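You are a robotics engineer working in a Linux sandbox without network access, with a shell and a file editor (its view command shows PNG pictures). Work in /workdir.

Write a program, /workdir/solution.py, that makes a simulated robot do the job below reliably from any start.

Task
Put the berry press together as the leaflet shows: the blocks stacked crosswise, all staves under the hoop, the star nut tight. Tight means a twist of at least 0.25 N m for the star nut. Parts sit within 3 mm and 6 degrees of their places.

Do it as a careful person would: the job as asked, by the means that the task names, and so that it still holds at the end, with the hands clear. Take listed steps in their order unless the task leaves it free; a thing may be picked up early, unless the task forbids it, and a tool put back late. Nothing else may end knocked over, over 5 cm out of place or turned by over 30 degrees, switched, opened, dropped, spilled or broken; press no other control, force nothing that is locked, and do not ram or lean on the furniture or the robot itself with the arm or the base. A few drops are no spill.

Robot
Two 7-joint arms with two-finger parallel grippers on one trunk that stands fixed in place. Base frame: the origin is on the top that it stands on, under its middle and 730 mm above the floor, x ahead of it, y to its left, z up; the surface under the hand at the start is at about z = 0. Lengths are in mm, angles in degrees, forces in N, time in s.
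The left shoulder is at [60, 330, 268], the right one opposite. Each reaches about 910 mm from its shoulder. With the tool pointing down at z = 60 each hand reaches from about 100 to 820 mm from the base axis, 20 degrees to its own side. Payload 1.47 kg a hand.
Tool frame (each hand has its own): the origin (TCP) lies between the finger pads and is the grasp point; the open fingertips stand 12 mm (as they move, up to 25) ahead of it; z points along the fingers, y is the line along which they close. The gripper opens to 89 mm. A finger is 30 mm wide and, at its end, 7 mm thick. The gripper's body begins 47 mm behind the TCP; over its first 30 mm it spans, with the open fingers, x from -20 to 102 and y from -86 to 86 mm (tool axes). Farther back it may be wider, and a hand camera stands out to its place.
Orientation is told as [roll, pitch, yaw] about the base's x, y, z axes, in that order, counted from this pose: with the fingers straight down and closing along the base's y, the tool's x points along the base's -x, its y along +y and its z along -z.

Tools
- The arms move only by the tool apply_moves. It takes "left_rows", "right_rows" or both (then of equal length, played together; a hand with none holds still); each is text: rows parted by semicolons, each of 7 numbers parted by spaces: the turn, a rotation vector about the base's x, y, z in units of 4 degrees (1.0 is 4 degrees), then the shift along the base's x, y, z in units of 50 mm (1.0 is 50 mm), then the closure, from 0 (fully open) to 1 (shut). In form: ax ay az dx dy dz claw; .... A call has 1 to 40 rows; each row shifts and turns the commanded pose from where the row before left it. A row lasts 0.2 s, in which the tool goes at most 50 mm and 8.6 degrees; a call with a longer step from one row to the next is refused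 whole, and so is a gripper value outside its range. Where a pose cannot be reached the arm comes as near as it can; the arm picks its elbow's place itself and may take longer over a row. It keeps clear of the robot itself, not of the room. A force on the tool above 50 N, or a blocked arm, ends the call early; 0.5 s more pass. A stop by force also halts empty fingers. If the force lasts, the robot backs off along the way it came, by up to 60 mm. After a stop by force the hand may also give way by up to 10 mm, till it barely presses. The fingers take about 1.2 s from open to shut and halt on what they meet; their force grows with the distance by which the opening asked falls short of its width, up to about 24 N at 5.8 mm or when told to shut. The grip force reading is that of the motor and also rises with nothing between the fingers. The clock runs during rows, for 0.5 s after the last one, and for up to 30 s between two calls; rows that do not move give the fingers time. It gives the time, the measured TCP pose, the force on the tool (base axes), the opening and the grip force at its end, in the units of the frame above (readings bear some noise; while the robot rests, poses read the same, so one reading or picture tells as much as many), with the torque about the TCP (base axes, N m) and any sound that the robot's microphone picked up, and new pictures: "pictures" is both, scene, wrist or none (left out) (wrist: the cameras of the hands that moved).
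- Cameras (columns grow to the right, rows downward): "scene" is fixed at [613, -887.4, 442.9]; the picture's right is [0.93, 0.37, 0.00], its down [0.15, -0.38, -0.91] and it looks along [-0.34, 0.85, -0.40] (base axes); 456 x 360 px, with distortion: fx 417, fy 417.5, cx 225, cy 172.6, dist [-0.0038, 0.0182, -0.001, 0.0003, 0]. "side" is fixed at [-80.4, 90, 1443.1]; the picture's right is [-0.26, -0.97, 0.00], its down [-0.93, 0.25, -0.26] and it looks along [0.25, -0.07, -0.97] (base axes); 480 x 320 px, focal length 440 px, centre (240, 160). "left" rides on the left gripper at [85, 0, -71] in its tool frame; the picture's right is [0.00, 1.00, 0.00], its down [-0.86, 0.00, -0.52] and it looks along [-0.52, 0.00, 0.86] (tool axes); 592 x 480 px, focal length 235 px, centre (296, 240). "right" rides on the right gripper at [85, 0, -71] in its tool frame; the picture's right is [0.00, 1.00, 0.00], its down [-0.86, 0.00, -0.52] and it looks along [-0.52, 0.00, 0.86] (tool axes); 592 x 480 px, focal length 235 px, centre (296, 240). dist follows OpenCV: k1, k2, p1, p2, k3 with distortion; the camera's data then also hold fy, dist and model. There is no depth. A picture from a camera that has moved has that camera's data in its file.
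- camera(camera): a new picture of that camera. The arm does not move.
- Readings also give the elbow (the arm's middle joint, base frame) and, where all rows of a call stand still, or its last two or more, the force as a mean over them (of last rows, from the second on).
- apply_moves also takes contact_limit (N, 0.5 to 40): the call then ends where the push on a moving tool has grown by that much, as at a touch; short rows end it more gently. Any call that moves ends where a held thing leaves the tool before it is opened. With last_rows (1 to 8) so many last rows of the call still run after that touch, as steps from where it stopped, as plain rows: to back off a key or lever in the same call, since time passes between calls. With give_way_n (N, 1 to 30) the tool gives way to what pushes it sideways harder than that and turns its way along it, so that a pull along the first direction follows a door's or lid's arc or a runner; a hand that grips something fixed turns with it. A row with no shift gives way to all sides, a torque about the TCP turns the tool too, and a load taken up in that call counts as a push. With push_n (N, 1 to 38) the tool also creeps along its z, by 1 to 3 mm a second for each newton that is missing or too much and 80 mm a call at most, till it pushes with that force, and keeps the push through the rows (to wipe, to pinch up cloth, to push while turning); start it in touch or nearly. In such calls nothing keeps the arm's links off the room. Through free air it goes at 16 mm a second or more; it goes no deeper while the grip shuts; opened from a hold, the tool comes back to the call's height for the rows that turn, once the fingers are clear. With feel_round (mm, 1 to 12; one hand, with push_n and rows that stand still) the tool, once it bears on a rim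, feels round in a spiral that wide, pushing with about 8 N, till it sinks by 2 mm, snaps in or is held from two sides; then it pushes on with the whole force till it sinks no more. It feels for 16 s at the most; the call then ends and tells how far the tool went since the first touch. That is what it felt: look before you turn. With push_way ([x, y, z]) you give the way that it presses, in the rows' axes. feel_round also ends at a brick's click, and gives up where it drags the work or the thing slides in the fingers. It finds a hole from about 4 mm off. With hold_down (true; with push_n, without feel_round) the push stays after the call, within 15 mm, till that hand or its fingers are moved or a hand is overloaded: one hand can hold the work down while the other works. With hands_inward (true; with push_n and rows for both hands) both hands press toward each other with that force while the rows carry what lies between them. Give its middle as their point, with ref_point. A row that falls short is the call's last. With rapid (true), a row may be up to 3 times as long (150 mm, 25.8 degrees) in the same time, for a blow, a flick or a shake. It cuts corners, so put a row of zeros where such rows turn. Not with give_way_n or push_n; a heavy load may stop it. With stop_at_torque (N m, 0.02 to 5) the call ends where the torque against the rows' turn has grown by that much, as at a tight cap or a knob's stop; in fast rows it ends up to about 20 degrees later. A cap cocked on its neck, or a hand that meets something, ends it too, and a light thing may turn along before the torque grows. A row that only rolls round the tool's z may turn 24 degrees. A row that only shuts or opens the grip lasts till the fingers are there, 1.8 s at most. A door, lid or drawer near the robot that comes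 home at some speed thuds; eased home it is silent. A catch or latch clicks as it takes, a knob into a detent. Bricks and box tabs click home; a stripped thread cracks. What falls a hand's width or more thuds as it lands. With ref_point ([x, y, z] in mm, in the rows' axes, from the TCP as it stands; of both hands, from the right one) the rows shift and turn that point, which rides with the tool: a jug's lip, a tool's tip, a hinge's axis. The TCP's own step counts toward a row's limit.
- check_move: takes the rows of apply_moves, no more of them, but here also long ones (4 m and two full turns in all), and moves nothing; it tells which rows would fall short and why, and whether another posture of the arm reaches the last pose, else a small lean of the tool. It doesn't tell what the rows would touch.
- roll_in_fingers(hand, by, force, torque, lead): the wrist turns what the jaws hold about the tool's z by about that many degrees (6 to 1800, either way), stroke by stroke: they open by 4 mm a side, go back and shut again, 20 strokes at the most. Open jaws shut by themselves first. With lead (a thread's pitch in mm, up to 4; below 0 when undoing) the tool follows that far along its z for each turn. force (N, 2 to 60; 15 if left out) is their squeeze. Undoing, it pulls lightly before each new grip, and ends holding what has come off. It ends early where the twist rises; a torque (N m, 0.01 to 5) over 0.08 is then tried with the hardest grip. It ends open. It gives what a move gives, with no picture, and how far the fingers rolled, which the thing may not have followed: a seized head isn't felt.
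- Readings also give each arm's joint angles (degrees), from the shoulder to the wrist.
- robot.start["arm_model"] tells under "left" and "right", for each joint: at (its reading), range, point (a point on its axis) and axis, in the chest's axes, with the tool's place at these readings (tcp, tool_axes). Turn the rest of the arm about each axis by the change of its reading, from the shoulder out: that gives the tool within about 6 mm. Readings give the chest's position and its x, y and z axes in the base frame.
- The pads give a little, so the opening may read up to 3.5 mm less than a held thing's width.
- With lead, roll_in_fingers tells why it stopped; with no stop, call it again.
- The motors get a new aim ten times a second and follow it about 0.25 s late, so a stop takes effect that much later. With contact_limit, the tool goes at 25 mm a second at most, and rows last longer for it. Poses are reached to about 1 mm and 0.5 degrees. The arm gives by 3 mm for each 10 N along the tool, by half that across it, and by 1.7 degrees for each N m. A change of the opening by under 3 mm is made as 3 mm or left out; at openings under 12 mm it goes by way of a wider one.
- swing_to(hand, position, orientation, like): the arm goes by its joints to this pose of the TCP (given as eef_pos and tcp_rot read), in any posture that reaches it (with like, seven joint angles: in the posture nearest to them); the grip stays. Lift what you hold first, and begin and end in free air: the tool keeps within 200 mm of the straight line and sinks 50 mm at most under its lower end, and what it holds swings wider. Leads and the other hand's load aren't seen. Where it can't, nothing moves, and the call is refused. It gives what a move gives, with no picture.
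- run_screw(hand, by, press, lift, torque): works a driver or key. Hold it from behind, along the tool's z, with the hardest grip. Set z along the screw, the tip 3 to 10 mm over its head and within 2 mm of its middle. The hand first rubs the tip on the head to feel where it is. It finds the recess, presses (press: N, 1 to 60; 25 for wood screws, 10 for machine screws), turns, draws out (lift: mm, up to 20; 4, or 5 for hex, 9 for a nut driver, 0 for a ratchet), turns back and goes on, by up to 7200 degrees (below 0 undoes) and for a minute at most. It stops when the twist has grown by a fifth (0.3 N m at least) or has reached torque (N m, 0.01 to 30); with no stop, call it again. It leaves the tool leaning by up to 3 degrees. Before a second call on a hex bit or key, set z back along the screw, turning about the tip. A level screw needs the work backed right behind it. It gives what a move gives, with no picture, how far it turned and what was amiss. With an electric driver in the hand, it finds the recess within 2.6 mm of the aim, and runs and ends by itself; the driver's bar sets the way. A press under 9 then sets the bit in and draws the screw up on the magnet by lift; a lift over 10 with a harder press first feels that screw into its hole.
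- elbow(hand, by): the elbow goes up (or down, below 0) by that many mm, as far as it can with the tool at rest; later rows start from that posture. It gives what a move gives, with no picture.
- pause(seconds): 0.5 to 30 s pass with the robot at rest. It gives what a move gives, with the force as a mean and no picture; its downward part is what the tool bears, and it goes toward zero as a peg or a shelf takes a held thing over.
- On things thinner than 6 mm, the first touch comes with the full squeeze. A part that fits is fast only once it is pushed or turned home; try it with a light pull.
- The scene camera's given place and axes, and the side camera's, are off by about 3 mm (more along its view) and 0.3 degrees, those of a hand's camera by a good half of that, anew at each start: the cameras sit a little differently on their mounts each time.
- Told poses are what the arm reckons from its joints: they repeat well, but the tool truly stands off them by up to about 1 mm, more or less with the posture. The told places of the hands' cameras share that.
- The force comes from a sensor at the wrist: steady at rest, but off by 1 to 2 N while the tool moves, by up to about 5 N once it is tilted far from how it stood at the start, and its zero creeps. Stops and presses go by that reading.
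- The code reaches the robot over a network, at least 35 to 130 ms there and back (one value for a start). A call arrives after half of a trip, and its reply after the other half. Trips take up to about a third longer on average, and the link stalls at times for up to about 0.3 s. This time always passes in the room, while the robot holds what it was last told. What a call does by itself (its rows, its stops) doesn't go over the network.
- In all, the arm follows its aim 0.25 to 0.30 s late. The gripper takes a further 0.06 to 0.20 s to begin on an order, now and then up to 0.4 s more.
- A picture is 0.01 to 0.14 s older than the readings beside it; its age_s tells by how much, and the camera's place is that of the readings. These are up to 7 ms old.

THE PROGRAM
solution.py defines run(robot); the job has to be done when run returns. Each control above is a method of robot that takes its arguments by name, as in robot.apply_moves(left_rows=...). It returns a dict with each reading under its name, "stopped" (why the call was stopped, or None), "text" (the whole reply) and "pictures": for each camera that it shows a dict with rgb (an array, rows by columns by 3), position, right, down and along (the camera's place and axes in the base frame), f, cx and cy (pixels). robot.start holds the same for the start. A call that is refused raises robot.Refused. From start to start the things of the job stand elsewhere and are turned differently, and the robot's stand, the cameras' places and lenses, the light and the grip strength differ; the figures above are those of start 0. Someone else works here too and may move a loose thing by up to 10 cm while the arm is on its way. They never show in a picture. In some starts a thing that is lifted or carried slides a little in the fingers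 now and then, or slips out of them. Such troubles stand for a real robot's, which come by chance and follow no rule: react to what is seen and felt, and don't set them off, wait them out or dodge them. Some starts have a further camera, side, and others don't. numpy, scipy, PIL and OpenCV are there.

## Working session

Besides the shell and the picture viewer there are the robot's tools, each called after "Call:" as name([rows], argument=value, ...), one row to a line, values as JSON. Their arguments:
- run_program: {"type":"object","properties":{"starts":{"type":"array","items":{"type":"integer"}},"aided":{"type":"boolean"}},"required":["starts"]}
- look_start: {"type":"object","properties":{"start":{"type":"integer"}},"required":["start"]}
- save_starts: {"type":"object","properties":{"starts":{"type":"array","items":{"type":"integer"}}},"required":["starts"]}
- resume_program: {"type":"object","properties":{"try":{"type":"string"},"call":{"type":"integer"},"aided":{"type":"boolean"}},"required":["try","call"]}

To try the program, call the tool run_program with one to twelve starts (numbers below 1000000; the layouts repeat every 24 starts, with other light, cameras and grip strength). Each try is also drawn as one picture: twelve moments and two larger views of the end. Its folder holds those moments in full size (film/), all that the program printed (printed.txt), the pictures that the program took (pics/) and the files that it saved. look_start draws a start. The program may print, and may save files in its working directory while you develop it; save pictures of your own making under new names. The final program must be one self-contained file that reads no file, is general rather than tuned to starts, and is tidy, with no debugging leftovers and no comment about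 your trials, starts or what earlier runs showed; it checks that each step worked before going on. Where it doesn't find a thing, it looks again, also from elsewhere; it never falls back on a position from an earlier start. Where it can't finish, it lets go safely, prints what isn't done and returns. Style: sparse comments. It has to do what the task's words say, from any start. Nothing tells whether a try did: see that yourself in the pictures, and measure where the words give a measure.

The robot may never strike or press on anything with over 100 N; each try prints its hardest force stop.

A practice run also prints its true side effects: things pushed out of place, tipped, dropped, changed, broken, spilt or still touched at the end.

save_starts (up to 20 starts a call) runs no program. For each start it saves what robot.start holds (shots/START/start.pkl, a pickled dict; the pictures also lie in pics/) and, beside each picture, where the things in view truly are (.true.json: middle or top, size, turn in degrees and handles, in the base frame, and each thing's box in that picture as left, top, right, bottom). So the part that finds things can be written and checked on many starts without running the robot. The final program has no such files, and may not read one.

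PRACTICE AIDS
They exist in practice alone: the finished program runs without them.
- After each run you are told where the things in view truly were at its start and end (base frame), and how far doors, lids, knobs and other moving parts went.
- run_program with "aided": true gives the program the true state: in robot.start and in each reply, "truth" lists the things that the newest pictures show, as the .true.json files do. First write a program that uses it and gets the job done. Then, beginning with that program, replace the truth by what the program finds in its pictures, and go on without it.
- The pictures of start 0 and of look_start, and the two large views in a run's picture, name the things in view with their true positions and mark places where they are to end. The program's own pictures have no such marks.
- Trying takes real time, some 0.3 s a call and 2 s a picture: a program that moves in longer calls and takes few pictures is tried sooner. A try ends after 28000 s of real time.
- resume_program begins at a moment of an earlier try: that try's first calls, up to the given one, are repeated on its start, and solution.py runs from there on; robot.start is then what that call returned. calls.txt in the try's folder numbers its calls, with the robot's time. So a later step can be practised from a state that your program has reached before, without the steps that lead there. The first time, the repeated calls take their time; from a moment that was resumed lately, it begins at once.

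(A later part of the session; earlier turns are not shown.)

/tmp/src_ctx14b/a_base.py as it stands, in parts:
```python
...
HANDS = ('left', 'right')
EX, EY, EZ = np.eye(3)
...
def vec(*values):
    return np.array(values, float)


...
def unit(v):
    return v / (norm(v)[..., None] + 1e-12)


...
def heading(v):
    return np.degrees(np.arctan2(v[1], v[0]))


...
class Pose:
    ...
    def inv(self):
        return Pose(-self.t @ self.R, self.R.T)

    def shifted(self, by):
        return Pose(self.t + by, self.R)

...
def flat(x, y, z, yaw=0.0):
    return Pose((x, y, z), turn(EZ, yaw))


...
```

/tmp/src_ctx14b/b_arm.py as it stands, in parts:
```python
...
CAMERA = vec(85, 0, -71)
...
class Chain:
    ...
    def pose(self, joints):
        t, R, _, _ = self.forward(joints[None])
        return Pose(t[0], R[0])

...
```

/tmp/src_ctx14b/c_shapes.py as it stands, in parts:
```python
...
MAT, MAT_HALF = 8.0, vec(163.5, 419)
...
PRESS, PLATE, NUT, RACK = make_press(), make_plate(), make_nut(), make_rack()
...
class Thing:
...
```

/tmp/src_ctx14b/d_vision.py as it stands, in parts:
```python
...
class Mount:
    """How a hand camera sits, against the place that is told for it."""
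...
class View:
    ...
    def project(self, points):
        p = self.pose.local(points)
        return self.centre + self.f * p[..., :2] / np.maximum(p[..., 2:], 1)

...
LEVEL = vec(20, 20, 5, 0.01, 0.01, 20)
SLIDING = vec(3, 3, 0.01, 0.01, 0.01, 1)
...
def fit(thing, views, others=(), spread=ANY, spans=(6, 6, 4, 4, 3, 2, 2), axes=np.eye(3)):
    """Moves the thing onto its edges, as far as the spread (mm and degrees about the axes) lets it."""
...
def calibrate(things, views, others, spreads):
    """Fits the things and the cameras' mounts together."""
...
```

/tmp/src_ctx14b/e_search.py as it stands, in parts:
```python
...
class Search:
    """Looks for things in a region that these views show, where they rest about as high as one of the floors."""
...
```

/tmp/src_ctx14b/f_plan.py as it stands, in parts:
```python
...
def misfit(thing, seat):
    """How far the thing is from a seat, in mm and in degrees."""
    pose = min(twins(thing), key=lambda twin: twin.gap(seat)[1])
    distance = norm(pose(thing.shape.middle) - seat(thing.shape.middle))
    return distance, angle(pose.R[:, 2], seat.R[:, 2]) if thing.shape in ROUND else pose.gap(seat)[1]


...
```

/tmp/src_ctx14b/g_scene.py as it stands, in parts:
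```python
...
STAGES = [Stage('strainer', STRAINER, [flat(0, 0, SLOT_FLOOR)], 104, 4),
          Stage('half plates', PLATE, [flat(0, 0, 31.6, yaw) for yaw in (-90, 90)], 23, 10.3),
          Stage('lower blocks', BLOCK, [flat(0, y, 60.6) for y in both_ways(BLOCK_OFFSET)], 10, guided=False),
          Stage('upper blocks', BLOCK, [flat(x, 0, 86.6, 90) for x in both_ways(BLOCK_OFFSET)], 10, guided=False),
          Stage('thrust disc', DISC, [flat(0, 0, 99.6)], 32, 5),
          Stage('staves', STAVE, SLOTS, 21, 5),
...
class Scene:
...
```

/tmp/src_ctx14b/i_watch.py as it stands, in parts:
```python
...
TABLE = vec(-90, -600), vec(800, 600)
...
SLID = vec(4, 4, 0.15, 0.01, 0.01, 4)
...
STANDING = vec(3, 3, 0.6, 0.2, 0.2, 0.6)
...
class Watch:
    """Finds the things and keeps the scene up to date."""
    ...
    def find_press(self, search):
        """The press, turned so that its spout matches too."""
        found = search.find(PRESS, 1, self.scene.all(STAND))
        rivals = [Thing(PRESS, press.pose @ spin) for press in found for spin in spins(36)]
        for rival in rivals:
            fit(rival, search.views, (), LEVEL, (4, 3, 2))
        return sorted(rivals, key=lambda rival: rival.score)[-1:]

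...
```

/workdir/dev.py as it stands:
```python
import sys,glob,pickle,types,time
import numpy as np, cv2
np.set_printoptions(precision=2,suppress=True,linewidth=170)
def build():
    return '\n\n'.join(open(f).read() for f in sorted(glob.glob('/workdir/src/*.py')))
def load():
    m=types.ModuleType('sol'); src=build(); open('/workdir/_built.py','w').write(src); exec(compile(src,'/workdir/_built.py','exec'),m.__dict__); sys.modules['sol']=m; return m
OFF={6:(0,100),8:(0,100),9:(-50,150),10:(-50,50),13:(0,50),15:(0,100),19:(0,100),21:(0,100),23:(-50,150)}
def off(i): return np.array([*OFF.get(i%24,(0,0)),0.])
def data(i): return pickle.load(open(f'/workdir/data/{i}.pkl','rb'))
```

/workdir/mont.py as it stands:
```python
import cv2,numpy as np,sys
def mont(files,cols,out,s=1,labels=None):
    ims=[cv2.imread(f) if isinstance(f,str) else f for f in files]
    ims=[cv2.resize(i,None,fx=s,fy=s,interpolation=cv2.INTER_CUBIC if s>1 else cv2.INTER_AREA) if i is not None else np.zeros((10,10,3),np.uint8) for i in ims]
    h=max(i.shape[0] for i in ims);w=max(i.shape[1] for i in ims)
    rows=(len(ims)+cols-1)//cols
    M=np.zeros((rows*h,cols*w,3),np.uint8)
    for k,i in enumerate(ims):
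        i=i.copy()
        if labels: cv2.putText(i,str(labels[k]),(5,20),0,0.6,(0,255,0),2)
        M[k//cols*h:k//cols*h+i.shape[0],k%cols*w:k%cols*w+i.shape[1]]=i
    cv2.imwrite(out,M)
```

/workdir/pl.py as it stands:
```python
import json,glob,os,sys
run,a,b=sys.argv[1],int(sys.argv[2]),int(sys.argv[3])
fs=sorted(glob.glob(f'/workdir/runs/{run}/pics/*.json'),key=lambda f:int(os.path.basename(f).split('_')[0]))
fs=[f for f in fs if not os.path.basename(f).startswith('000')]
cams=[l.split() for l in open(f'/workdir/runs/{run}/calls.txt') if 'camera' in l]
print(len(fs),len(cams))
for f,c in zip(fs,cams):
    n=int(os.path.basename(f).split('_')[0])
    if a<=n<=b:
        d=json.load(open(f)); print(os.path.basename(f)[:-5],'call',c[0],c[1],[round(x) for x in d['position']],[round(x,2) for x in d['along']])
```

```bash
cd /workdir && cat src/d_vision.py; sed -n 1,218p src/c_shapes.py | grep -n -i -A6 'plate' | head -60
```

```text
# ---------------------------------------------------------------- vision

BINS = 12
NOISE = 4.0


class Mount:
    """How a hand camera sits, against the place that is told for it."""

    SPREAD = vec(1.5, 1.5, 2.5, 0.2, 0.2, 0.2)

    def __init__(self):
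        self.error, self.white = np.zeros(6), np.ones(3)

    @property
    def pose(self):
        return Pose(self.error[:3], from_rotvec(self.error[3:]))


class View:
    def __init__(self, picture, mount, tool, opening):
        self.told = Pose(picture['position'], np.c_[picture['right'], picture['down'], picture['along']])
        self.f, self.centre = picture['f'], vec(picture['cx'], picture['cy']) - 0.5
        self.mount, self.tool = mount, tool
        self.rgb = np.ascontiguousarray(picture['rgb'])
        self.free = np.pad(np.ones(np.subtract(self.rgb.shape[:2], 10), bool), 5)
        self.mask(*tool(hand_corners(opening)[:10]))

    @property
    def pose(self):
        return self.told @ self.mount.pose

    def project(self, points):
        p = self.pose.local(points)
        return self.centre + self.f * p[..., :2] / np.maximum(p[..., 2:], 1)

    def shows(self, points):
        u, v = np.clip(self.project(points).round(), 0, vec(*self.free.shape[::-1]) - 1).astype(int).T
        return self.free[v, u] & (norm(self.pose.t - points) < 600)

    def colours(self, points):
        u, v = self.project(points).round().astype(int).T
        return self.image[v, u].astype(float)

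    def rays(self, pixels):
        return np.c_[(pixels - self.centre) / self.f, np.ones(len(pixels))] @ self.pose.R.T

    def mask(self, *bodies):
        """Leaves out what these convex bodies hide."""
        covered = np.zeros(self.free.shape, np.uint8)
        for points in bodies:
            cv2.fillConvexPoly(covered, cv2.convexHull(self.project(points).round().astype(np.int32)), 1)
        self.free &= cv2.dilate(covered, np.ones((5, 5), np.uint8)) == 0

    def image(self):
        return cv2.GaussianBlur(self.rgb, (7, 7), 0.6)

    def edges(self):
        """For each direction, how much an edge is at or near each pixel, at half the picture's size."""
        image = cv2.GaussianBlur(self.rgb.astype(np.float32), (0, 0), 0.82)
        gx, gy = (cv2.Scharr(image, cv2.CV_32F, k, 1 - k, scale=1 / 32) for k in (1, 0))
        products = gx * gx, gy * gy, gx * gy
        xx, yy, xy = (cv2.GaussianBlur(v[..., 0] + v[..., 1] + v[..., 2], (0, 0), 0.6) for v in products)
        across, power = np.arctan2(2 * xy, xx - yy) / 2, np.hypot(2 * xy, xx - yy)
        v, u = np.indices(power.shape, np.float32)
        du, dv = np.cos(across), np.sin(across)
        ridge = power / (power + NOISE ** 2)
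        for side in (-1, 1):
            ridge *= power >= cv2.remap(power, u + side * du, v + side * dv, cv2.INTER_LINEAR)
        ridge, across = (255 * ridge).astype(np.uint8), (np.degrees(across) % 180).astype(np.uint8)
        maps = []
        for k in range(BINS):
            agreement = 255 * np.sin(np.radians(np.arange(256) + 0.5) - k * np.pi / BINS) ** 16
            thin = cv2.multiply(ridge, cv2.LUT(across, agreement.astype(np.uint8)), scale=1 / 255)
            for share in (0.95, 0.7, 0.5):
                thin = np.maximum(thin, cv2.convertScaleAbs(cv2.dilate(thin, np.ones((3, 3), np.uint8)), alpha=share))
            maps.append(cv2.resize(thin, None, fx=0.5, fy=0.5, interpolation=cv2.INTER_AREA))
        return np.array(maps)

    def segments(self):
        """Straight edges, each as the rays through its two ends."""
        found = [cv2.createLineSegmentDetector(quant=1.2).detect(self.rgb[..., k].copy())[0] for k in (0, 1)]
        ends = np.concatenate([f.reshape(-1, 2, 2) for f in found if f is not None] + [np.empty((0, 2, 2))])
        u, v = ends.mean(1).astype(int).T
        ends = ends[(norm(ends[:, 0] - ends[:, 1]) > 18) & self.free[v, u]]
        twin = np.triu(np.abs(ends[:, None] - ends).max((2, 3)) < 2.5, 1).any(0)
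        return self.rays(ends[~twin].reshape(-1, 2)).reshape(-1, 2, 3)


def support(views, points, tangents, faces=None, smooth=None):
    """Edge evidence for these edge elements, summed over the views, and the number of views that show each."""
    total, seen = np.zeros((2, len(points)), np.float32)
    points, tangents = points.astype(np.float32), tangents.astype(np.float32)
    for view in views:
        camera = view.pose
        R, ray = camera.R.astype(np.float32), points - camera.t.astype(np.float32)
        x, y, z = (ray @ R).T
        z = np.maximum(z, 1)
        u, v = x / z * view.f + np.float32(view.centre[0] + 0.5), y / z * view.f + np.float32(view.centre[1] + 0.5)
        rows, columns = view.free.shape
        i = np.flatnonzero((u > 0) & (u < columns) & (v > 0) & (v < rows) & (z < 520))
        i = i[view.free[v[i].astype(int), u[i].astype(int)]]
        if faces is not None:
            first, second = np.einsum('nkj,nj->kn', faces[i], ray[i]) < 0
            i = i[np.where(smooth[i], first ^ second, first | second)]
        a, b, c = (tangents[i] @ R).T
        direction = np.arctan2(b - y[i] / z[i] * c, a - x[i] / z[i] * c)
        bins = np.rint(direction * (BINS / np.pi)).astype(int) % BINS
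        total[i] += view.edges[bins, v[i].astype(int) // 2, u[i].astype(int) // 2]
        seen[i] += 1
    return total / 255, seen


def rough_scores(views, shape, t, R, stride=1):
    pick = slice(None, None, stride)
    scores = []
    for k in range(0, len(t), 2000):
        back = R[k:k + 2000].transpose(0, 2, 1).astype(np.float32)
        points, tangents = shape.points[pick] @ back + t[k:k + 2000, None], shape.tangents[pick] @ back
        faces = shape.faces[pick].reshape(-1, 3).astype(np.float32) @ back
        smooth = np.tile(shape.smooth[pick], len(back))
        total, seen = support(views, points.reshape(-1, 3), tangents.reshape(-1, 3), faces.reshape(-1, 2, 3), smooth)
        size = points.shape[1]
        scores.append(total.reshape(-1, size).sum(1) / (seen.reshape(-1, size).sum(1) + size / 4))
    return np.concatenate(scores) if scores else np.empty(0)


def hidden(eyes, points, things):
    """Which of the points the things hide from the eye that goes with each."""
    result = np.zeros(len(points), bool)
    for thing in things:
        start, way = thing.pose.local(points), (eyes - points) @ thing.pose.R
        way = np.where(np.abs(way) < 1e-6, 1e-6, way)
        for middle, half in thing.shape.solids:
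            a, b = (middle - half - start) / way, (middle + half - start) / way
            near, far = np.minimum(a, b).max(1), np.maximum(a, b).min(1)
            result |= (near < far) & (far > 0.01) & (near < 1)
    return result


def around(thing, others):
    return [o for o in others if o is not thing and norm(o.pose.t - thing.pose.t) < 220 + o.shape.radius]


class Match:
    """A thing's edge points that the views should show, and the picture edges found next to them."""

    def __init__(self, thing, views, others=()):
        self.thing, self.views = thing, views
        shape, pose = thing.shape, thing.pose
        points, faces = pose(shape.points), shape.faces @ pose.R.T
        self.cameras = [view.pose for view in views]
        chosen = [np.empty((0, 2), int)]
        for k, (view, camera) in enumerate(zip(views, self.cameras)):
            facing = np.einsum('nkj,nj->nk', faces, unit(camera.t - points))
            ok = view.shows(points) & np.where(shape.smooth, facing.prod(1) < 0, facing.max(1) > 0.05)
            ok &= np.abs(np.sum(unit(camera.t - points) * (shape.tangents @ pose.R.T), 1)) < 0.96
            chosen.append(np.c_[np.full(ok.sum(), k), np.flatnonzero(ok)])
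        self.view, self.index = np.concatenate(chosen).T
        eyes = np.reshape([camera.t for camera in self.cameras], (-1, 3))
        clear = ~hidden(eyes[self.view], points[self.index], around(thing, others) + [thing] * (shape is NUT))
        self.view, self.index = self.view[clear], self.index[clear]

    def measure(self, span):
        """Seeks the edges up to span pixels off; sets their offsets, weights and pull on the points."""
        shape, pose = self.thing.shape, self.thing.pose
        R = np.array([camera.R for camera in self.cameras])[self.view]
        f = vec(*(view.f for view in self.views))[self.view, None]
        self.points = pose(shape.points[self.index])
        self.local = p = np.einsum('nj,njk->nk', self.points - np.array([c.t for c in self.cameras])[self.view], R)
        t = np.einsum('nj,njk->nk', shape.tangents[self.index] @ pose.R.T, R)
        xy = p[:, :2] / p[:, 2:]
        along = unit(t[:, :2] - xy * t[:, 2:])
        across = along[:, ::-1] * (-1, 1)
        self.local_pull = np.c_[across, -np.sum(across * xy, 1)] * f / p[:, 2:]
        self.pull = np.einsum('njk,nk->nj', R, self.local_pull)
        steps = np.arange(-int(2 * span) - 4, int(2 * span) + 5) / 2
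        spots = f * xy + np.array([view.centre for view in self.views])[self.view]
        grid = spots[:, None, None] + vec(-1.5, 0, 1.5)[:, None, None] * along[:, None, None]
        grid = (grid + steps[:, None] * across[:, None, None]).astype(np.float32)
        patch = np.empty((len(p), 3, len(steps), 3), np.float32)
        for k in np.unique(self.view):
            mine = self.view == k
            strip = cv2.remap(self.views[k].image, grid[mine].reshape(mine.sum(), -1, 2), None, cv2.INTER_LINEAR)
            patch[mine] = strip.reshape(mine.sum(), 3, -1, 3)
        profile = patch.mean(1)
        slope = np.sum(((profile[:, 3:] - profile[:, :-3]) / 1.5) ** 2, 2)
        drift = np.sum(((patch[:, 2] - patch[:, 0]) / 3) ** 2, 2)[:, 2:-3]
        before, peak, after = slope[:, :-2], slope[:, 1:-1], slope[:, 2:]
        offsets = steps[2:-3] + 0.25 + 0.25 * np.clip((after - before) / (2 * peak - before - after + 1e-6), -1, 1)
        quality = peak / (peak + 4 * drift + NOISE ** 2) * ((peak >= before) & (peak > after))
        liking = quality * (peak + 1) ** 0.1 / (1 + (offsets / (0.6 * span)) ** 2)
        best = np.arange(len(p)), liking.argmax(1)
        self.offset, self.quality = offsets[best], quality[best]
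        self.weight = self.quality / (1 + (self.offset / (0.4 * span)) ** 2) ** (1 if span > 2.5 else 2)
        self.closeness = (quality / (1 + (offsets / 1.1) ** 4)).max(1)
        return self

    def jacobian(self):
        return np.c_[self.pull, np.radians(np.cross(self.points - self.thing.pose.t, self.pull))]

    @property
    def score(self):
        return self.closeness.sum() / (len(self.closeness) + 15)

    def score_across(self, axis):
        """The score of those edges that a shift across this axis would move."""
        weights = 1 - (unit(self.pull) @ axis) ** 2
        return weights @ self.closeness / (weights.sum() + 1)

    @property
    def coverage(self):
        return len(self.index) / np.sum(~self.thing.shape.smooth)


ANY = vec(20, 20, 20, 20, 20, 20)
LEVEL = vec(20, 20, 5, 0.01, 0.01, 20)
SLIDING = vec(3, 3, 0.01, 0.01, 0.01, 1)
EDGE_SPREAD = 1.0


def fit(thing, views, others=(), spread=ANY, spans=(6, 6, 4, 4, 3, 2, 2), axes=np.eye(3)):
    """Moves the thing onto its edges, as far as the spread (mm and degrees about the axes) lets it."""
    origin, frame = thing.pose, np.kron(np.eye(2), axes)
    prior = frame @ np.diag(spread ** -2.0) @ frame.T
    for k, span in enumerate(spans):
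        if k % 3 == 0:
            match = Match(thing, views, others)
        if len(match.index) < 10:
            break
        J, weight = match.measure(span).jacobian(), match.weight / EDGE_SPREAD ** 2
        moved = np.r_[thing.pose.t - origin.t, rotvec(thing.pose.R @ origin.R.T)]
        step = np.linalg.solve(J.T * weight @ J + prior + 0.02 * np.eye(6), J.T * weight @ match.offset - prior @ moved)
        thing.pose = Pose(thing.pose.t + step[:3], from_rotvec(step[3:]) @ thing.pose.R)
    return rate(thing, views, others)


def rate(thing, views, others=()):
    match = Match(thing, views, others)
    thing.score = match.measure(2).score * tint(thing, views, others) if len(match.index) else 0.0
    return match


def tint(thing, views, others):
    """How well the thing's inside has its colour in the pictures."""
    if thing.shape.colour is None:
        return 1.0
    points, eyes, places, colours = thing.pose(thing.shape.core[::7]), [], [], []
    for view in views:
        shown = points[view.shows(points)]
        eyes.append(np.broadcast_to(view.pose.t, shown.shape))
        places.append(shown)
        colours.append(view.colours(shown) / view.mount.white)
    open_to_view = ~hidden(np.concatenate(eyes), np.concatenate(places), around(thing, others))
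    return min(1.0, thing.shape.colour(*np.concatenate(colours)[open_to_view].T))


def calibrate(things, views, others, spreads):
    """Fits the things and the cameras' mounts together."""
    mounts = list({id(view.mount): view.mount for view in views}.values())
    owner = np.array([mounts.index(view.mount) for view in views])
    prior = np.concatenate([Mount.SPREAD] * len(mounts) + spreads) ** -2.0
    for span in (5, 4, 3, 3, 2, 2, 2):
        H, g = np.diag(prior), np.zeros(len(prior))
        g[:6 * len(mounts)] = -prior[:6 * len(mounts)] * np.concatenate([m.error for m in mounts])
        for k, thing in enumerate(things, len(mounts)):
            match = Match(thing, views, others)
            if not len(match.index):
                continue
            J = np.zeros((len(match.index), len(prior)))
            J[:, 6 * k:6 * k + 6] = match.measure(span).jacobian()
            camera = -np.c_[match.local_pull, np.radians(np.cross(match.local, match.local_pull))]
            for m in range(len(mounts)):
                J[:, 6 * m:6 * m + 6] = camera * (owner[match.view] == m)[:, None]
            H += J.T * match.weight @ J
            g += J.T * match.weight @ match.offset
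        steps = np.linalg.solve(H, g).reshape(-1, 6)
        for mount, step in zip(mounts, steps):
            mount.error += step
        for thing, step in zip(things, steps[len(mounts):]):
            thing.pose = Pose(thing.pose.t + step[:3], from_rotvec(step[3:]) @ thing.pose.R)


def balance(views, mat):
    """Takes the grey mat as each camera's white."""
    points = mat.pose(vec(*itertools.product(range(-140, 141, 20), range(-400, 401, 20), [MAT])))
    for mount in {view.mount for view in views}:
        colours = np.vstack([view.colours(points[view.shows(points)]) for view in views if view.mount is mount]) + 1
        shares = colours / colours.mean(1, keepdims=True)
        mount.white = np.median(shares[np.ptp(shares, axis=1) < 0.35], 0)
132:def make_plate():
133-    arc = circle(50.7, 1, 179)
134-    notch = vec((-14.9, 0.7, 0), (-5.7, 12.15, 0), (5.7, 12.15, 0), (14.9, 0.7, 0))
135-    outline = np.r_[arc, notch]
136:    plate = Shape('half plate', 2, brown, 0.46).outline(outline, 16).outline(outline, 0, 7, up=-EZ)
137:    return plate.pad(arc, 0, 16).solid(32, 12, 0, 16, y=25)
138-
139-
140-def make_nut():
141-    angles = np.arange(0, 360, 7.5)
142-    lobes, rim = (polar(radius + 1.88 * np.cos(np.radians(6 * angles)), angles) for radius in (22.9, 23.8))
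143-    nut, barrel = Shape('star nut', 1, colourless, 0.38), circle(13.9, step=4)
--
157:PRESS, PLATE, NUT, RACK = make_press(), make_plate(), make_nut(), make_rack()
158-STRAINER = Shape('strainer').outline(circle(52), 3).outline(circle(10.6, step=3), 19).outline(circle(6.1)[::-1], 19)
159-STRAINER.pad(circle(52), 0, 3).pad(circle(10.6), 3, 19).solid(36, 36, 0, 3)
160-DISC = Shape('thrust disc').outline(circle(29, step=3), 10).outline(circle(29, step=4), 0, up=-EZ)
161-DISC.outline(circle(8)[::-1], 10).pad(circle(29), 0, 10)
162-DISC.solid(7, 18, 0, 10, x=15).solid(7, 18, 0, 10, x=-15).solid(18, 7, 0, 10, y=15).solid(18, 7, 0, 10, y=-15)
163-HOOP = Shape('hoop').outline(circle(77.6), 18).outline(circle(56.5)[::-1], 18)
```

```bash
cd /workdir && python pl.py 060_start304 330 500 | cut -c1-100; cat t_real.py | head -40
```

```text
244 244
333_right call 298 391.0 [520, -129, 329] [0.1, 0.0, -0.99]
338_left call 303 400.3 [423, 391, 270] [-0.2, -0.48, -0.85]
340_left call 305 405.5 [423, 391, 161] [-0.2, -0.48, -0.85]
347_left call 311 416.1 [366, 38, 271] [-0.0, -0.52, -0.86]
349_left call 313 420.9 [366, 37, 166] [-0.0, -0.52, -0.86]
355_left call 319 430.6 [366, 37, 201] [0.0, -0.52, -0.85]
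362_left call 325 439.4 [242, -59, 305] [0.54, -0.09, -0.84]
365_left call 328 444.1 [341, 24, 305] [-0.0, -0.55, -0.84]
369_left call 332 450.8 [439, -58, 306] [-0.54, -0.1, -0.84]
373_left call 336 453.8 [340, -76, 317] [0.0, -0.14, -0.99]
378_left call 340 464.2 [223, -84, 282] [0.51, 0.03, -0.86]
380_left call 342 468.0 [224, -84, 203] [0.51, 0.03, -0.86]
390_left call 352 482.4 [243, -58, 305] [0.53, -0.09, -0.84]
393_left call 355 486.9 [341, 23, 305] [-0.0, -0.54, -0.84]
398_left call 359 493.8 [439, -58, 305] [-0.54, -0.1, -0.84]
402_left call 363 496.8 [339, -76, 317] [0.0, -0.14, -0.99]
406_left call 367 507.1 [222, -71, 282] [0.52, -0.01, -0.86]
408_left call 369 510.9 [223, -71, 203] [0.52, -0.01, -0.86]
419_left call 379 525.6 [242, -58, 305] [0.54, -0.09, -0.84]
422_left call 382 530.2 [341, 24, 305] [0.0, -0.55, -0.83]
426_left call 386 537.0 [438, -58, 305] [-0.54, -0.1, -0.84]
430_left call 390 540.0 [340, -75, 317] [0.0, -0.14, -0.99]
436_right call 395 547.4 [459, -78, 281] [-0.52, 0.0, -0.86]
438_right call 397 551.2 [460, -78, 203] [-0.52, 0.01, -0.86]
448_right call 407 569.4 [243, -92, 304] [0.54, 0.09, -0.84]
451_right call 410 572.1 [341, -174, 304] [-0.0, 0.55, -0.84]
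454_right call 413 574.9 [440, -91, 304] [-0.54, 0.09, -0.84]
458_right call 416 578.1 [341, 25, 304] [-0.0, -0.29, -0.96]
461_right call 419 579.7 [341, -75, 316] [-0.0, 0.14, -0.99]
466_left call 424 588.6 [77, -111, 300] [0.02, 0.01, -1.0]
468_left call 426 594.2 [78, -111, 178] [0.02, 0.01, -1.0]
474_left call 432 603.8 [341, -84, 300] [-0.0, 0.02, -1.0]
477_left call 434 608.7 [340, -85, 195] [-0.0, 0.02, -1.0]
486_left call 443 620.5 [339, -85, 235] [0.0, 0.02, -1.0]
493_right call 450 628.5 [243, -493, 215] [-0.33, 0.81, -0.48]
495_right call 452 633.7 [243, -493, 102] [-0.33, 0.81, -0.48]
# replays the survey of real runs offline
from rl import *
import sys
def go(run):
    st=sorted(glob.glob(f'runs/{run}/ov/*.state'))[0]; d=pickle.load(open(st,'rb')); J=Job(FR(d['start']))
    V=[view(run,n,J) for n in numbers(run)[:60]]; used=set(); notes=[]
    def tour(poses,arm=None):
        out=[]
        for p in poses:
            c=[v for v in V if norm((v.told.t-p(CAMERA))[:2])<12 and abs(v.told.t[2]-p(CAMERA)[2])<100 and v.tool.gap(p)[1]<5 and (not arm or v.hand==arm.name)]
            out+=c[:1]
        return out
    J.watch.tour=tour; J.watch.find_missing=lambda *a,**k:notes.append('MISSING %s'%[(s.name,J.scene.missing(s)) for s in (RACK,BOARD,*PARTS) if J.scene.missing(s)])
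    t0=time.time(); J.watch.survey(); sc=J.scene
    print(run,'%.0fs'%(time.time()-t0),notes,[desc(t) for t in sc.all(NUT)],'min score %.2f'%min(t.score for t in sc.parts if t.shape is not NUT),flush=True)
for r in sys.argv[1:]: go(r)
```

```bash
cd /workdir && cat > uv.py <<'E'
import os
os.environ.setdefault('OMP_NUM_THREADS','1')
import dev,json,glob,cv2,numpy as np
S=dev.load(); globals().update({k:v for k,v in S.__dict__.items() if not k.startswith('__')})
CAM=Pose(CAMERA,np.c_[(0,1,0),unit(vec(-.857,0,-.515)),unit(vec(-.515,0,.857))])
def f1(v): return '('+' '.join('%.1f'%x for x in np.ravel(v))+')'
class Run:
    def __init__(s,run):
        s.run=run; s.m={h:Mount() for h in HANDS}
        s.fs={int(os.path.basename(f).split('_')[0]):f for f in glob.glob(f'/workdir/runs/{run}/pics/*.json') if not os.path.basename(f).startswith('000')}
    def view(s,n,op=89):
        f=s.fs[n]; d=json.load(open(f)); d['rgb']=cv2.imread(f[:-5]+'.png')[...,::-1]
        R=Rotation.from_matrix(np.c_[d['right'],d['down'],d['along']]).as_matrix()
        d['right'],d['down'],d['along']=R.T
        h='left' if 'left' in os.path.basename(f) else 'right'
        v=View(d,s.m[h],Pose(d['position'],R)@CAM.inv(),op); v.n=n; return v
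    def press(s):
        vs=[s.view(n) for n in sorted(s.fs)[:24]]
        sc=Scene(); w=Watch([],sc,None); p=w.find_press(Search(vs[:12],TABLE))[0]
        calibrate([p],vs,[],[LEVEL]); p.pose=flat(*p.pose.t[:2],MAT,heading(p.pose.R[:,0])); calibrate([p],vs,[],[SLIDING])
        return p
E
cat > t_tmp.py <<'E'
from uv import *
r=Run('060_start304'); p=r.press(); print(f1(p.pose.t),[f1(m.error) for m in r.m.values()])
for ns in ([362,365,369,373],[390,393,398,402],[419,422,426,430],[448,451,454,458,461]):
    vs=[r.view(n) for n in ns]; q=Thing(PRESS,p.pose); fit(q,vs,[],STANDING,(5,4,3,2,2))
    out=[]
    for seat in STAGES[1].seats:
        res=[]
        for dy in (-5,0,5):
            t=Thing(PLATE,(q.pose@seat).shifted(vec(0,dy,0))); fit(t,vs,[q],SLID,(5,4,3,2,2)); res.append(t)
        t=max(res,key=lambda t:t.score)
        out.append('%s yaw %.1f sc %.2f misfit %s'%(f1(t.middle),heading(t.pose.R[:,0]),t.score,f1(misfit(t,q.pose@seat))))
    print(ns[0],f1(q.pose.t),out)
from mont import mont
ims=[]
for n in (373,402,430,461):
    v=r.view(n); u,w=v.project(p.pose(45*EZ)).astype(int); ims.append(cv2.resize(v.rgb[w-70:w+70,u-70:u+70,::-1],None,fx=3,fy=3,interpolation=cv2.INTER_CUBIC))
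mont(ims,4,'v/m.png',1,(373,402,430,461))
E
python t_tmp.py
```

```text
(340.3 -74.6 8.0) ['(-0.7 0.0 -2.7 -0.1 -0.1 -0.1)', '(2.3 -0.5 0.8 0.1 -0.0 -0.0)']
362 (339.8 -75.2 8.3) ['(368.1 -76.5 48.0) yaw -92.4 sc 0.41 misfit (2.8 2.4)', '(313.8 -79.2 47.9) yaw 93.1 sc 0.54 misfit (3.9 3.1)']
390 (339.8 -75.2 8.4) ['(366.7 -74.7 48.0) yaw -87.9 sc 0.56 misfit (1.2 2.1)', '(313.9 -71.5 47.9) yaw 88.3 sc 0.59 misfit (3.6 1.7)']
419 (339.9 -75.3 8.3) ['(367.5 -77.5 47.9) yaw -90.6 sc 0.67 misfit (2.9 0.6)', '(313.7 -79.1 47.8) yaw 92.0 sc 0.58 misfit (3.9 2.0)']
448 (340.9 -74.4 8.1) ['(367.8 -75.4 47.6) yaw -90.4 sc 0.69 misfit (1.5 0.4)', '(314.1 -78.3 47.6) yaw 92.6 sc 0.71 misfit (3.9 2.6)']
```

View /workdir/v/m.png

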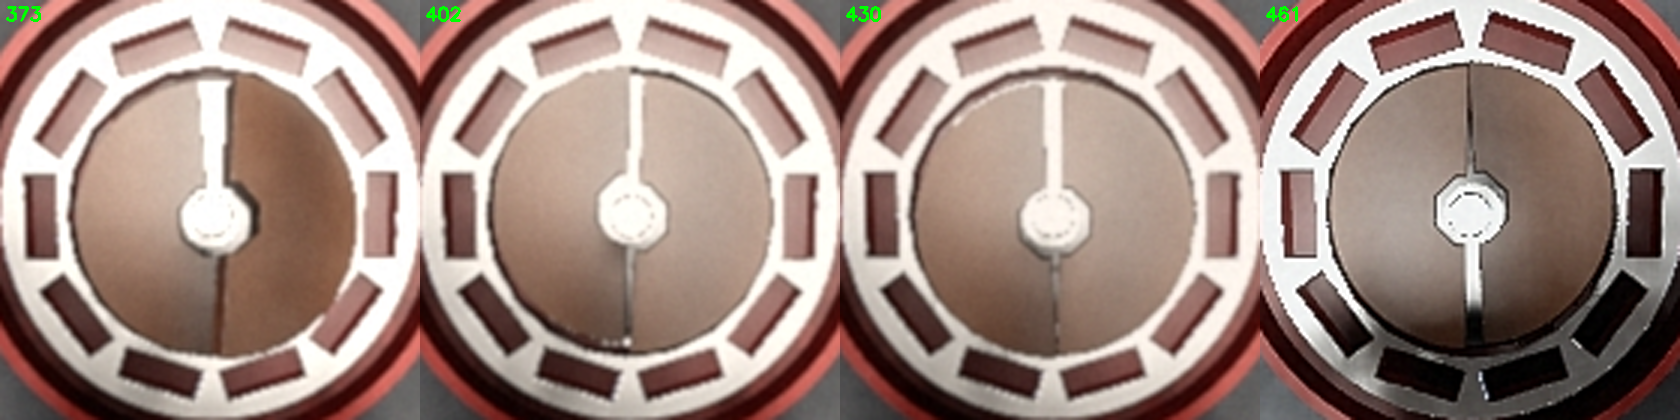

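```bash
cd /workdir && grep -l 'PLAN drag' runs/*/log.txt | wc -l; for f in $(grep -l 'PLAN drag' runs/*/log.txt | tail -25); do echo $f; grep -A40 'PLAN drag' $f | grep -E 'PLAN|refine half|AUDIT' | cut -c1-150 | head -14; done 2>/dev/null | head -150
```

```text
9
runs/039_start12/log.txt
 239   327  390 PLAN drag 0.0s half plate (367.3 -70.8 48.1) y-87.0 t0.0 sc0.62L right (339.7 -74.1 49.9) gap 6.9
 245   336  399    refine half plate (367.5 -70.0 47.6) y-87.0 t0.0 sc0.63L moved (0.2 0.9 0.0) 0.0 ERR(0.5 1.0 -0.4) true y-86.0 t0 
 249   345  429 PLAN drag 0.0s half plate (367.7 -72.5 47.3) y-90.0 t0.4 sc0.63L right (339.7 -74.1 49.9) gap 7.2
 250   346  430 PLAN drag 0.0s half plate (367.7 -72.5 47.6) y-90.0 t0.0 sc0.63L right (339.7 -74.1 49.9) gap 7.2
 256   352  436    refine half plate (367.2 -70.4 47.6) y-87.5 t0.0 sc0.62L moved (-0.5 0.9 -0.0) 2.5 ERR(0.2 0.6 -0.4) true y-87.0 t0 
 260   361  468 PLAN drag 0.0s half plate (367.6 -72.2 47.7) y-89.8 t0.3 sc0.62L right (339.7 -74.1 49.9) gap 7.1
 261   362  469 PLAN drag 0.0s half plate (367.6 -72.2 47.6) y-89.8 t0.0 sc0.62L right (339.7 -74.1 49.9) gap 7.1
 267   367  475    refine half plate (367.3 -70.6 47.6) y-87.6 t0.0 sc0.61L moved (-0.3 0.6 0.0) 2.2 ERR(0.3 0.4 -0.4) true y-87.0 t0 
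 271   376  505 PLAN drag 0.0s half plate (367.6 -72.3 47.2) y-90.2 t0.5 sc0.61L right (339.7 -74.1 49.9) gap 7.1
 272   378  506 PLAN drag 0.0s half plate (367.6 -72.3 47.6) y-90.2 t0.0 sc0.61L right (339.7 -74.1 49.9) gap 7.1
 278   383  511    refine half plate (367.5 -70.8 47.6) y-87.7 t0.0 sc0.62L moved (-0.1 0.3 0.0) 2.5 ERR(-0.5 1.2 -0.4) true y-87.0 t0 
 282   392  541 PLAN drag 0.0s half plate (368.1 -72.4 47.3) y-90.0 t0.6 sc0.62L right (339.7 -74.1 49.9) gap 7.7
 283   393  542 PLAN drag 0.0s half plate (368.2 -72.4 47.6) y-90.0 t0.0 sc0.62L right (339.7 -74.1 49.9) gap 7.7
 289   399  546    refine half plate (367.5 -70.9 47.6) y-88.0 t0.0 sc0.60L moved (-0.6 0.6 0.0) 2.0 ERR(-0.5 1.1 -0.4) true y-87.0 t0 
runs/043_start12/log.txt
   1     0    1 PLAN drag 0.1s half plate (367.3 -70.8 48.1) y-87.0 t0.0 sc0.62L right (339.7 -74.1 49.9) gap 8.7
   7   335    9    refine half plate (367.4 -69.8 47.6) y-87.0 t0.0 sc0.63L moved (0.1 1.0 0.0) 0.0 ERR(0.4 1.2 -0.4) true y-86.0 t0 
  29   374   65 AUDIT 5
  29   374   65    refine half plate (313.9 -75.0 47.6) y90.4 t0.2 sc0.62L moved (-0.3 -0.4 0.1) 0.3 ERR(-0.1 0.0 -0.4) true y90.0 t0 True
  29   374   65    refine half plate (367.6 -71.0 47.6) y-87.4 t0.0 sc0.63L moved (1.5 1.0 0.0) 1.7 ERR(-0.4 1.0 -0.4) true y-87.0 t0 True
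  30   374   66 PLAN drag 0.1s half plate (367.6 -71.0 47.6) y-87.4 t0.0 sc0.63L right (339.9 -73.6 49.9) gap 8.8
  36   383   74    refine half plate (367.7 -71.0 47.6) y-87.1 t0.0 sc0.61L moved (0.1 -0.1 0.0) 0.3 ERR(-0.3 1.0 -0.4) true y-87.0 t0 
  57   410  121 AUDIT 5
  57   410  121    refine half plate (313.8 -75.4 47.6) y90.2 t0.2 sc0.62L moved (0.1 -0.0 0.0) 0.1 ERR(-0.2 0.6 -0.4) true y90.0 t0 True
  57   410  121    refine half plate (367.5 -71.7 47.6) y-87.6 t0.0 sc0.65L moved (1.2 0.4 -0.0) 1.6 ERR(-0.5 0.3 -0.4) true y-87.0 t0 True
  58   410  121 PLAN drag 0.0s half plate (367.4 -71.8 47.4) y-87.7 t0.1 sc0.65L right (339.8 -74.1 49.9) gap 8.8
  64   419  130    refine half plate (367.6 -71.0 47.6) y-87.5 t0.0 sc0.61L moved (0.2 0.6 0.0) 0.2 ERR(-0.4 1.0 -0.4) true y-87.0 t0 
  85   446  174 AUDIT 5
  85   446  175    refine half plate (313.7 -75.6 47.7) y90.0 t0.2 sc0.62L moved (-0.1 -0.2 0.1) 0.3 ERR(-0.3 -0.6 -0.3) true y90.0 t0 True
runs/047_start67/log.txt
 301   373  525 PLAN drag 0.0s half plate (315.6 29.3 47.3) y85.0 t0.1 sc0.63L right (339.8 25.5 49.9) gap 5.7
 308   388  536    refine half plate (314.8 29.0 47.6) y84.4 t0.0 sc0.62L moved (-0.8 -0.6 -0.0) 0.5  
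 328   418  571 AUDIT 4
 328   418  571    refine half plate (314.0 22.2 47.8) y91.3 t0.1 sc0.62L moved (0.1 -0.2 -0.1) 0.0  True
 328   418  571 PLAN drag 0.0s half plate (314.0 22.2 47.8) y91.3 t0.1 sc0.62L left (339.6 25.6 49.9) gap 6.9
 335   432  581    refine half plate (313.7 22.3 47.6) y90.7 t0.0 sc0.66L moved (-0.4 -0.1 -0.0) 0.6  
 356   461  617 AUDIT 5
 356   461  618    refine half plate (313.9 28.0 47.5) y87.9 t0.0 sc0.52L moved (0.1 2.3 -0.0) 2.3  True
 356   461  618 PLAN drag 0.1s half plate (313.9 28.0 47.5) y87.9 t0.0 sc0.52L right (340.0 25.5 49.9) gap 7.3
 363   474  628    refine half plate (313.5 29.7 47.6) y87.8 t0.0 sc0.59L moved (-0.4 1.8 -0.0) 0.0  
 382   501  664 AUDIT 4
 382   501  664    refine half plate (315.3 23.0 47.9) y91.0 t0.2 sc0.60L moved (0.3 -0.3 0.0) 0.2  True
 382   501  664 PLAN drag 0.0s half plate (315.3 23.0 47.9) y91.0 t0.2 sc0.60L right (339.4 25.7 49.9) gap 5.3
 388   514  674    refine half plate (315.2 23.2 47.6) y90.9 t0.0 sc0.68L moved (-0.1 0.1 0.0) 0.1  
runs/054_start115/log.txt
 236   318  497 PLAN drag 0.0s half plate (315.3 16.1 47.6) y107.8 t0.0 sc0.72L left (339.7 25.6 49.9) gap 7.4
 242   330  508    refine half plate (315.6 16.5 47.6) y107.8 t0.0 sc0.71L moved (0.2 0.4 -0.0) 0.0  
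 264   365  575 AUDIT 5
 264   365  575    refine half plate (313.8 24.0 47.6) y91.3 t0.0 sc0.68L moved (-0.2 -0.7 -0.0) 4.1  True
 264   365  575 PLAN half plates 0.2s half plate (263.9 377.4 15.8) y80.5 t0.0 sc0.85L left ASIDE to (275.2 289.4 8.0) gap 22.7 30.0 cost 8.6 1.0 2.7 
 270   375  583    refine half plate (263.3 377.9 15.7) y80.6 t0.0 sc0.75L moved (-0.6 0.6 -0.1) 0.1  
 286   402  618    refine half plate (276.3 315.1 16.0) y0.1 t0.0 sc0.55L moved (0.6 0.2 -0.1) 0.1  True
runs/054_start119/log.txt
 242   347  557 PLAN drag 0.1s half plate (316.3 77.9 47.4) y-85.7 t0.1 sc0.72L left (289.5 74.8 49.9) gap 8.2
 248   357  565    refine half plate (316.4 78.1 47.6) y-85.4 t0.0 sc0.71L moved (0.1 0.1 -0.0) 0.2  
 270   386  610 AUDIT 5
 270   386  610    refine half plate (261.4 74.4 47.3) y90.6 t0.2 sc0.73L moved (-0.8 0.1 -0.0) 0.4  True
 270   386  611    refine half plate (315.4 76.9 47.6) y-86.1 t0.1 sc0.71L moved (0.0 -0.0 -0.0) 0.1  True
 270   386  612 PLAN lower blocks 1.3s block (143.0 -210.1 20.9) y-7.4 t0.0 sc0.70L right final to (289.4 95.8 71.1) gap 23.7 5.4 cost 8.1 0.0 5.4 w 7
runs/054_start129/log.txt
 667   793 1036 PLAN drag 1.6s half plate (317.0 72.2 47.9) y-94.3 t0.2 sc0.66L left (289.2 75.9 49.9) gap 8.7
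 673   803 1044    refine half plate (317.8 70.9 47.6) y-96.6 t0.0 sc0.64L moved (0.9 -0.3 0.0) 2.4  
 696   844 1107 AUDIT 5
 696   844 1108    refine half plate (262.0 81.0 50.1) y82.3 t1.3 sc0.57 moved (-2.0 2.5 -11.9) 19.4  True
 696   844 1108    refine half plate (315.3 74.1 47.5) y-94.0 t0.0 sc0.66L moved (0.0 -0.0 -0.0) 0.2  True
 696   844 1108 PLAN drag 0.1s half plate (262.0 81.0 50.1) y82.3 t1.3 sc0.57 right (289.0 75.9 49.9) gap 8.8
 703   857 1117    refine half plate (262.3 80.1 47.9) y84.1 t0.3 sc0.56 moved (0.4 0.1 0.2) 1.8  
 723   884 1157 AUDIT 4
 723   884 1158    refine half plate (316.2 72.4 47.5) y-92.1 t0.0 sc0.55L moved (0.4 -1.4 0.0) 1.9  True
 723   884 1158    refine half plate (263.0 76.8 47.8) y88.2 t0.0 sc0.52L moved (0.1 -0.4 -0.0) 0.0  True
 723   884 1159 PLAN lower blocks 1.4s block (163.1 -196.0 20.9) y-1.1 t0.0 sc0.66L right final to (289.4 95.8 71.1) gap 8.7 9.6 cost 7.6 1.5 4.5 w 74
runs/054_start130/log.txt
 479   618  834 PLAN drag 0.1s half plate (262.4 -22.1 47.8) y87.7 t0.1 sc0.69L right (290.4 -25.1 49.9) gap 8.5
 485   632  846    refine half plate (262.3 -21.6 47.6) y87.7 t0.0 sc0.68L moved (-0.1 0.5 -0.0) 0.0  
 507   661  916 AUDIT 5
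 507   661  916    refine half plate (318.2 -24.5 47.7) y-87.3 t0.1 sc0.71L moved (1.1 -0.7 -0.0) 1.2  True
 507   661  917    refine half plate (263.8 -24.6 47.9) y89.5 t0.0 sc0.68L moved (-0.0 0.0 -0.0) 0.0  True
 507   661  925 PLAN lower blocks 8.8s block (98.5 49.5 16.9) y11.6 t173.3 sc0.80 right final to (290.6 -46.4 71.1) gap 3.2 9.4 cost 42.4 1.5 5.8 w 74
 516   680  953 PLAN lower blocks 11.6s block (91.6 -75.2 10.9) y119.0 t90.0 sc0.82L left ASIDE to (195.1 154.2 18.9) gap 9.1 13.0 cost 4.9 2.0 4.1 w 
runs/056_start141/log.txt
 238   333  524 PLAN drag 0.0s half plate (367.1 28.2 47.1) y-85.6 t0.1 sc0.68L left (341.2 25.5 49.9) gap 7.3
 244   342  533    refine half plate (367.7 28.1 47.6) y-85.5 t0.0 sc0.63L moved (0.5 -0.2 -0.0) 0.1 ERR(1.7 0.1 -0.4) true y-85.0 t0 
 266   372  584 AUDIT 5
 266   372  584    refine half plate (367.3 28.6 47.0) y-85.8 t0.1 sc0.68L moved (0.0 0.0 -0.0) 0.1 ERR(1.3 1.6 -1.0) true y-86.0 t0 True
 266   372  584 PLAN drag 0.0s half plate (367.3 28.6 47.0) y-85.8 t0.1 sc0.68L left (341.2 26.1 49.9) gap 7.5
 272   381  593    refine half plate (367.9 27.9 47.6) y-85.8 t0.0 sc0.64L moved (0.6 -0.8 -0.0) 0.0 ERR(1.9 0.9 -0.4) true y-86.0 t0 
 294   411  637 AUDIT 5
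 294   411  637    refine half plate (367.5 27.6 46.9) y-87.9 t0.1 sc0.69L moved (-0.0 0.0 -0.0) 0.0 ERR(1.5 0.6 -1.1) true y-87.0 t0 True
 294   411  637 PLAN half plates 0.1s half plate (295.5 414.4 15.7) y-120.9 t0.0 sc0.63L left final to (341.4 26.0 49.9) gap 7.6 3.0 cost 8.8 0.0 8.2 
 300   420  644    refine half plate (296.1 415.8 15.7) y-121.2 t0.0 sc0.68L moved (0.7 1.5 -0.0) 0.3 ERR(1.1 1.8 -0.3) true y-121.0 t0 
 316   448  686    refine half plate (316.3 25.6 47.1) y90.2 t0.2 sc0.60L moved (0.7 0.4 -0.0) 0.2 ERR(1.3 -0.4 -0.9) true y90.0 t0 True
runs/056_start142/log.txt
 164   266  419 PLAN drag 0.0s half plate (365.6 -77.4 48.1) y-94.8 t0.1 sc0.71L right (339.9 -75.6 49.9) gap 6.9
 170   275  427    refine half plate (365.7 -77.0 47.6) y-94.5 t0.0 sc0.73L moved (0.1 0.3 -0.0) 0.3 ERR(0.7 -1.0 -0.4) true y-95.0 t0 
 192   304  468 AUDIT 5
 192   304  468    refine half plate (366.2 -76.1 47.5) y-92.4 t0.0 sc0.71L moved (0.4 0.4 -0.0) 1.0 ERR(0.2 -1.1 -0.5) true y-92.0 t0 True
 192   304  468 PLAN half plates 0.1s half plate (390.5 259.9 15.8) y-90.1 t0.0 sc0.83L left final to (339.8 -75.7 49.9) gap 16.1 3.0 cost 0.8 0.0 8.3
 199   316  476    refine half plate (390.5 260.5 15.8) y-89.7 t0.0 sc0.65L moved (-0.0 0.4 0.0) 0.4 ERR(-0.5 0.5 -0.2) true y-90.0 t0 
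 211   339  508    refine half plate (313.6 -75.2 47.6) y88.2 t0.1 sc0.55L moved (-0.2 -0.5 -0.0) 2.0 ERR(-1.4 -0.2 -0.4) true y87.0 t0 True
```

```bash
cd /workdir && cat > t_tmp.py <<'E'
from uv import *
r=Run('060_start304'); p=r.press(); print(f1(p.pose.t),[f1(m.error) for m in r.m.values()])
for ns in ([362,365,369,373],[390,393,398,402],[419,422,426,430],[448,451,454,458,461]):
    vs=[r.view(n) for n in ns]; q=Thing(PRESS,p.pose); fit(q,vs,[],STANDING,(5,4,3,2,2))
    for seat in STAGES[1].seats:
        out=[]
        for dy in (-5,-2.5,0,2.5,5):
            t=Thing(PLATE,(q.pose@seat).shifted(vec(0,dy,0))); fit(t,vs,[q],SLID,(5,4,3,2,2))
            out.append('%s %.0f %.2f'%(f1((t.middle-(q.pose@seat)(PLATE.middle))[:2]),heading(t.pose.R[:,0]),t.score))
        t=Thing(PLATE,(q.pose@seat)); fit(t,vs,[q],SLID)
        out.append('| %s %.0f %.2f'%(f1((t.middle-(q.pose@seat)(PLATE.middle))[:2]),heading(t.pose.R[:,0]),t.score))
        print(ns[0],'  '.join(out))
E
python t_tmp.py
```

```text
(340.3 -74.6 8.0) ['(-0.7 0.0 -2.7 -0.1 -0.1 -0.1)', '(2.3 -0.5 0.8 0.1 -0.0 -0.0)']
362 (2.6 -3.8) -92 0.38  (2.8 -2.9) -92 0.39  (2.5 -1.3) -92 0.41  (2.2 -0.1) -92 0.39  (2.1 1.0) -92 0.36  | (3.1 -1.5) -92 0.40
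362 (-0.2 -3.9) 93 0.54  (-0.1 -3.7) 93 0.55  (-0.6 -1.9) 93 0.45  (-1.0 0.1) 93 0.45  (-0.9 0.4) 93 0.44  | (-1.1 -1.3) 92 0.46
390 (1.2 -0.3) -87 0.55  (1.1 -0.0) -88 0.55  (1.1 0.5) -88 0.56  (1.2 1.8) -88 0.56  (0.9 2.6) -88 0.51  | (1.3 0.4) -88 0.56
390 (-0.7 -0.7) 88 0.46  (-0.6 0.3) 88 0.46  (-0.3 2.9) 88 0.58  (-0.2 3.3) 88 0.59  (-0.1 3.6) 88 0.59  | (-0.4 3.1) 88 0.58
419 (1.8 -2.5) -91 0.67  (1.8 -2.4) -91 0.67  (1.8 -2.3) -91 0.67  (2.1 -0.3) -90 0.54  (2.1 1.2) -90 0.48  | (1.8 -2.3) -91 0.67
419 (-0.4 -3.9) 92 0.58  (-0.4 -3.7) 92 0.57  (-1.0 -2.4) 91 0.53  (-1.2 0.4) 91 0.44  (-0.9 1.1) 92 0.42  | (-0.9 -2.8) 91 0.56
448 (1.2 -2.3) -90 0.63  (1.1 -1.3) -90 0.69  (1.2 -1.0) -90 0.69  (1.5 0.1) -90 0.63  (1.6 1.6) -91 0.54  | (1.3 -1.1) -91 0.71
448 (-1.0 -3.8) 93 0.71  (-0.8 -3.6) 93 0.71  (-0.9 -3.4) 93 0.71  (-1.1 -1.1) 93 0.53  (-1.3 0.9) 93 0.48  | (-1.1 -3.6) 93 0.71
```

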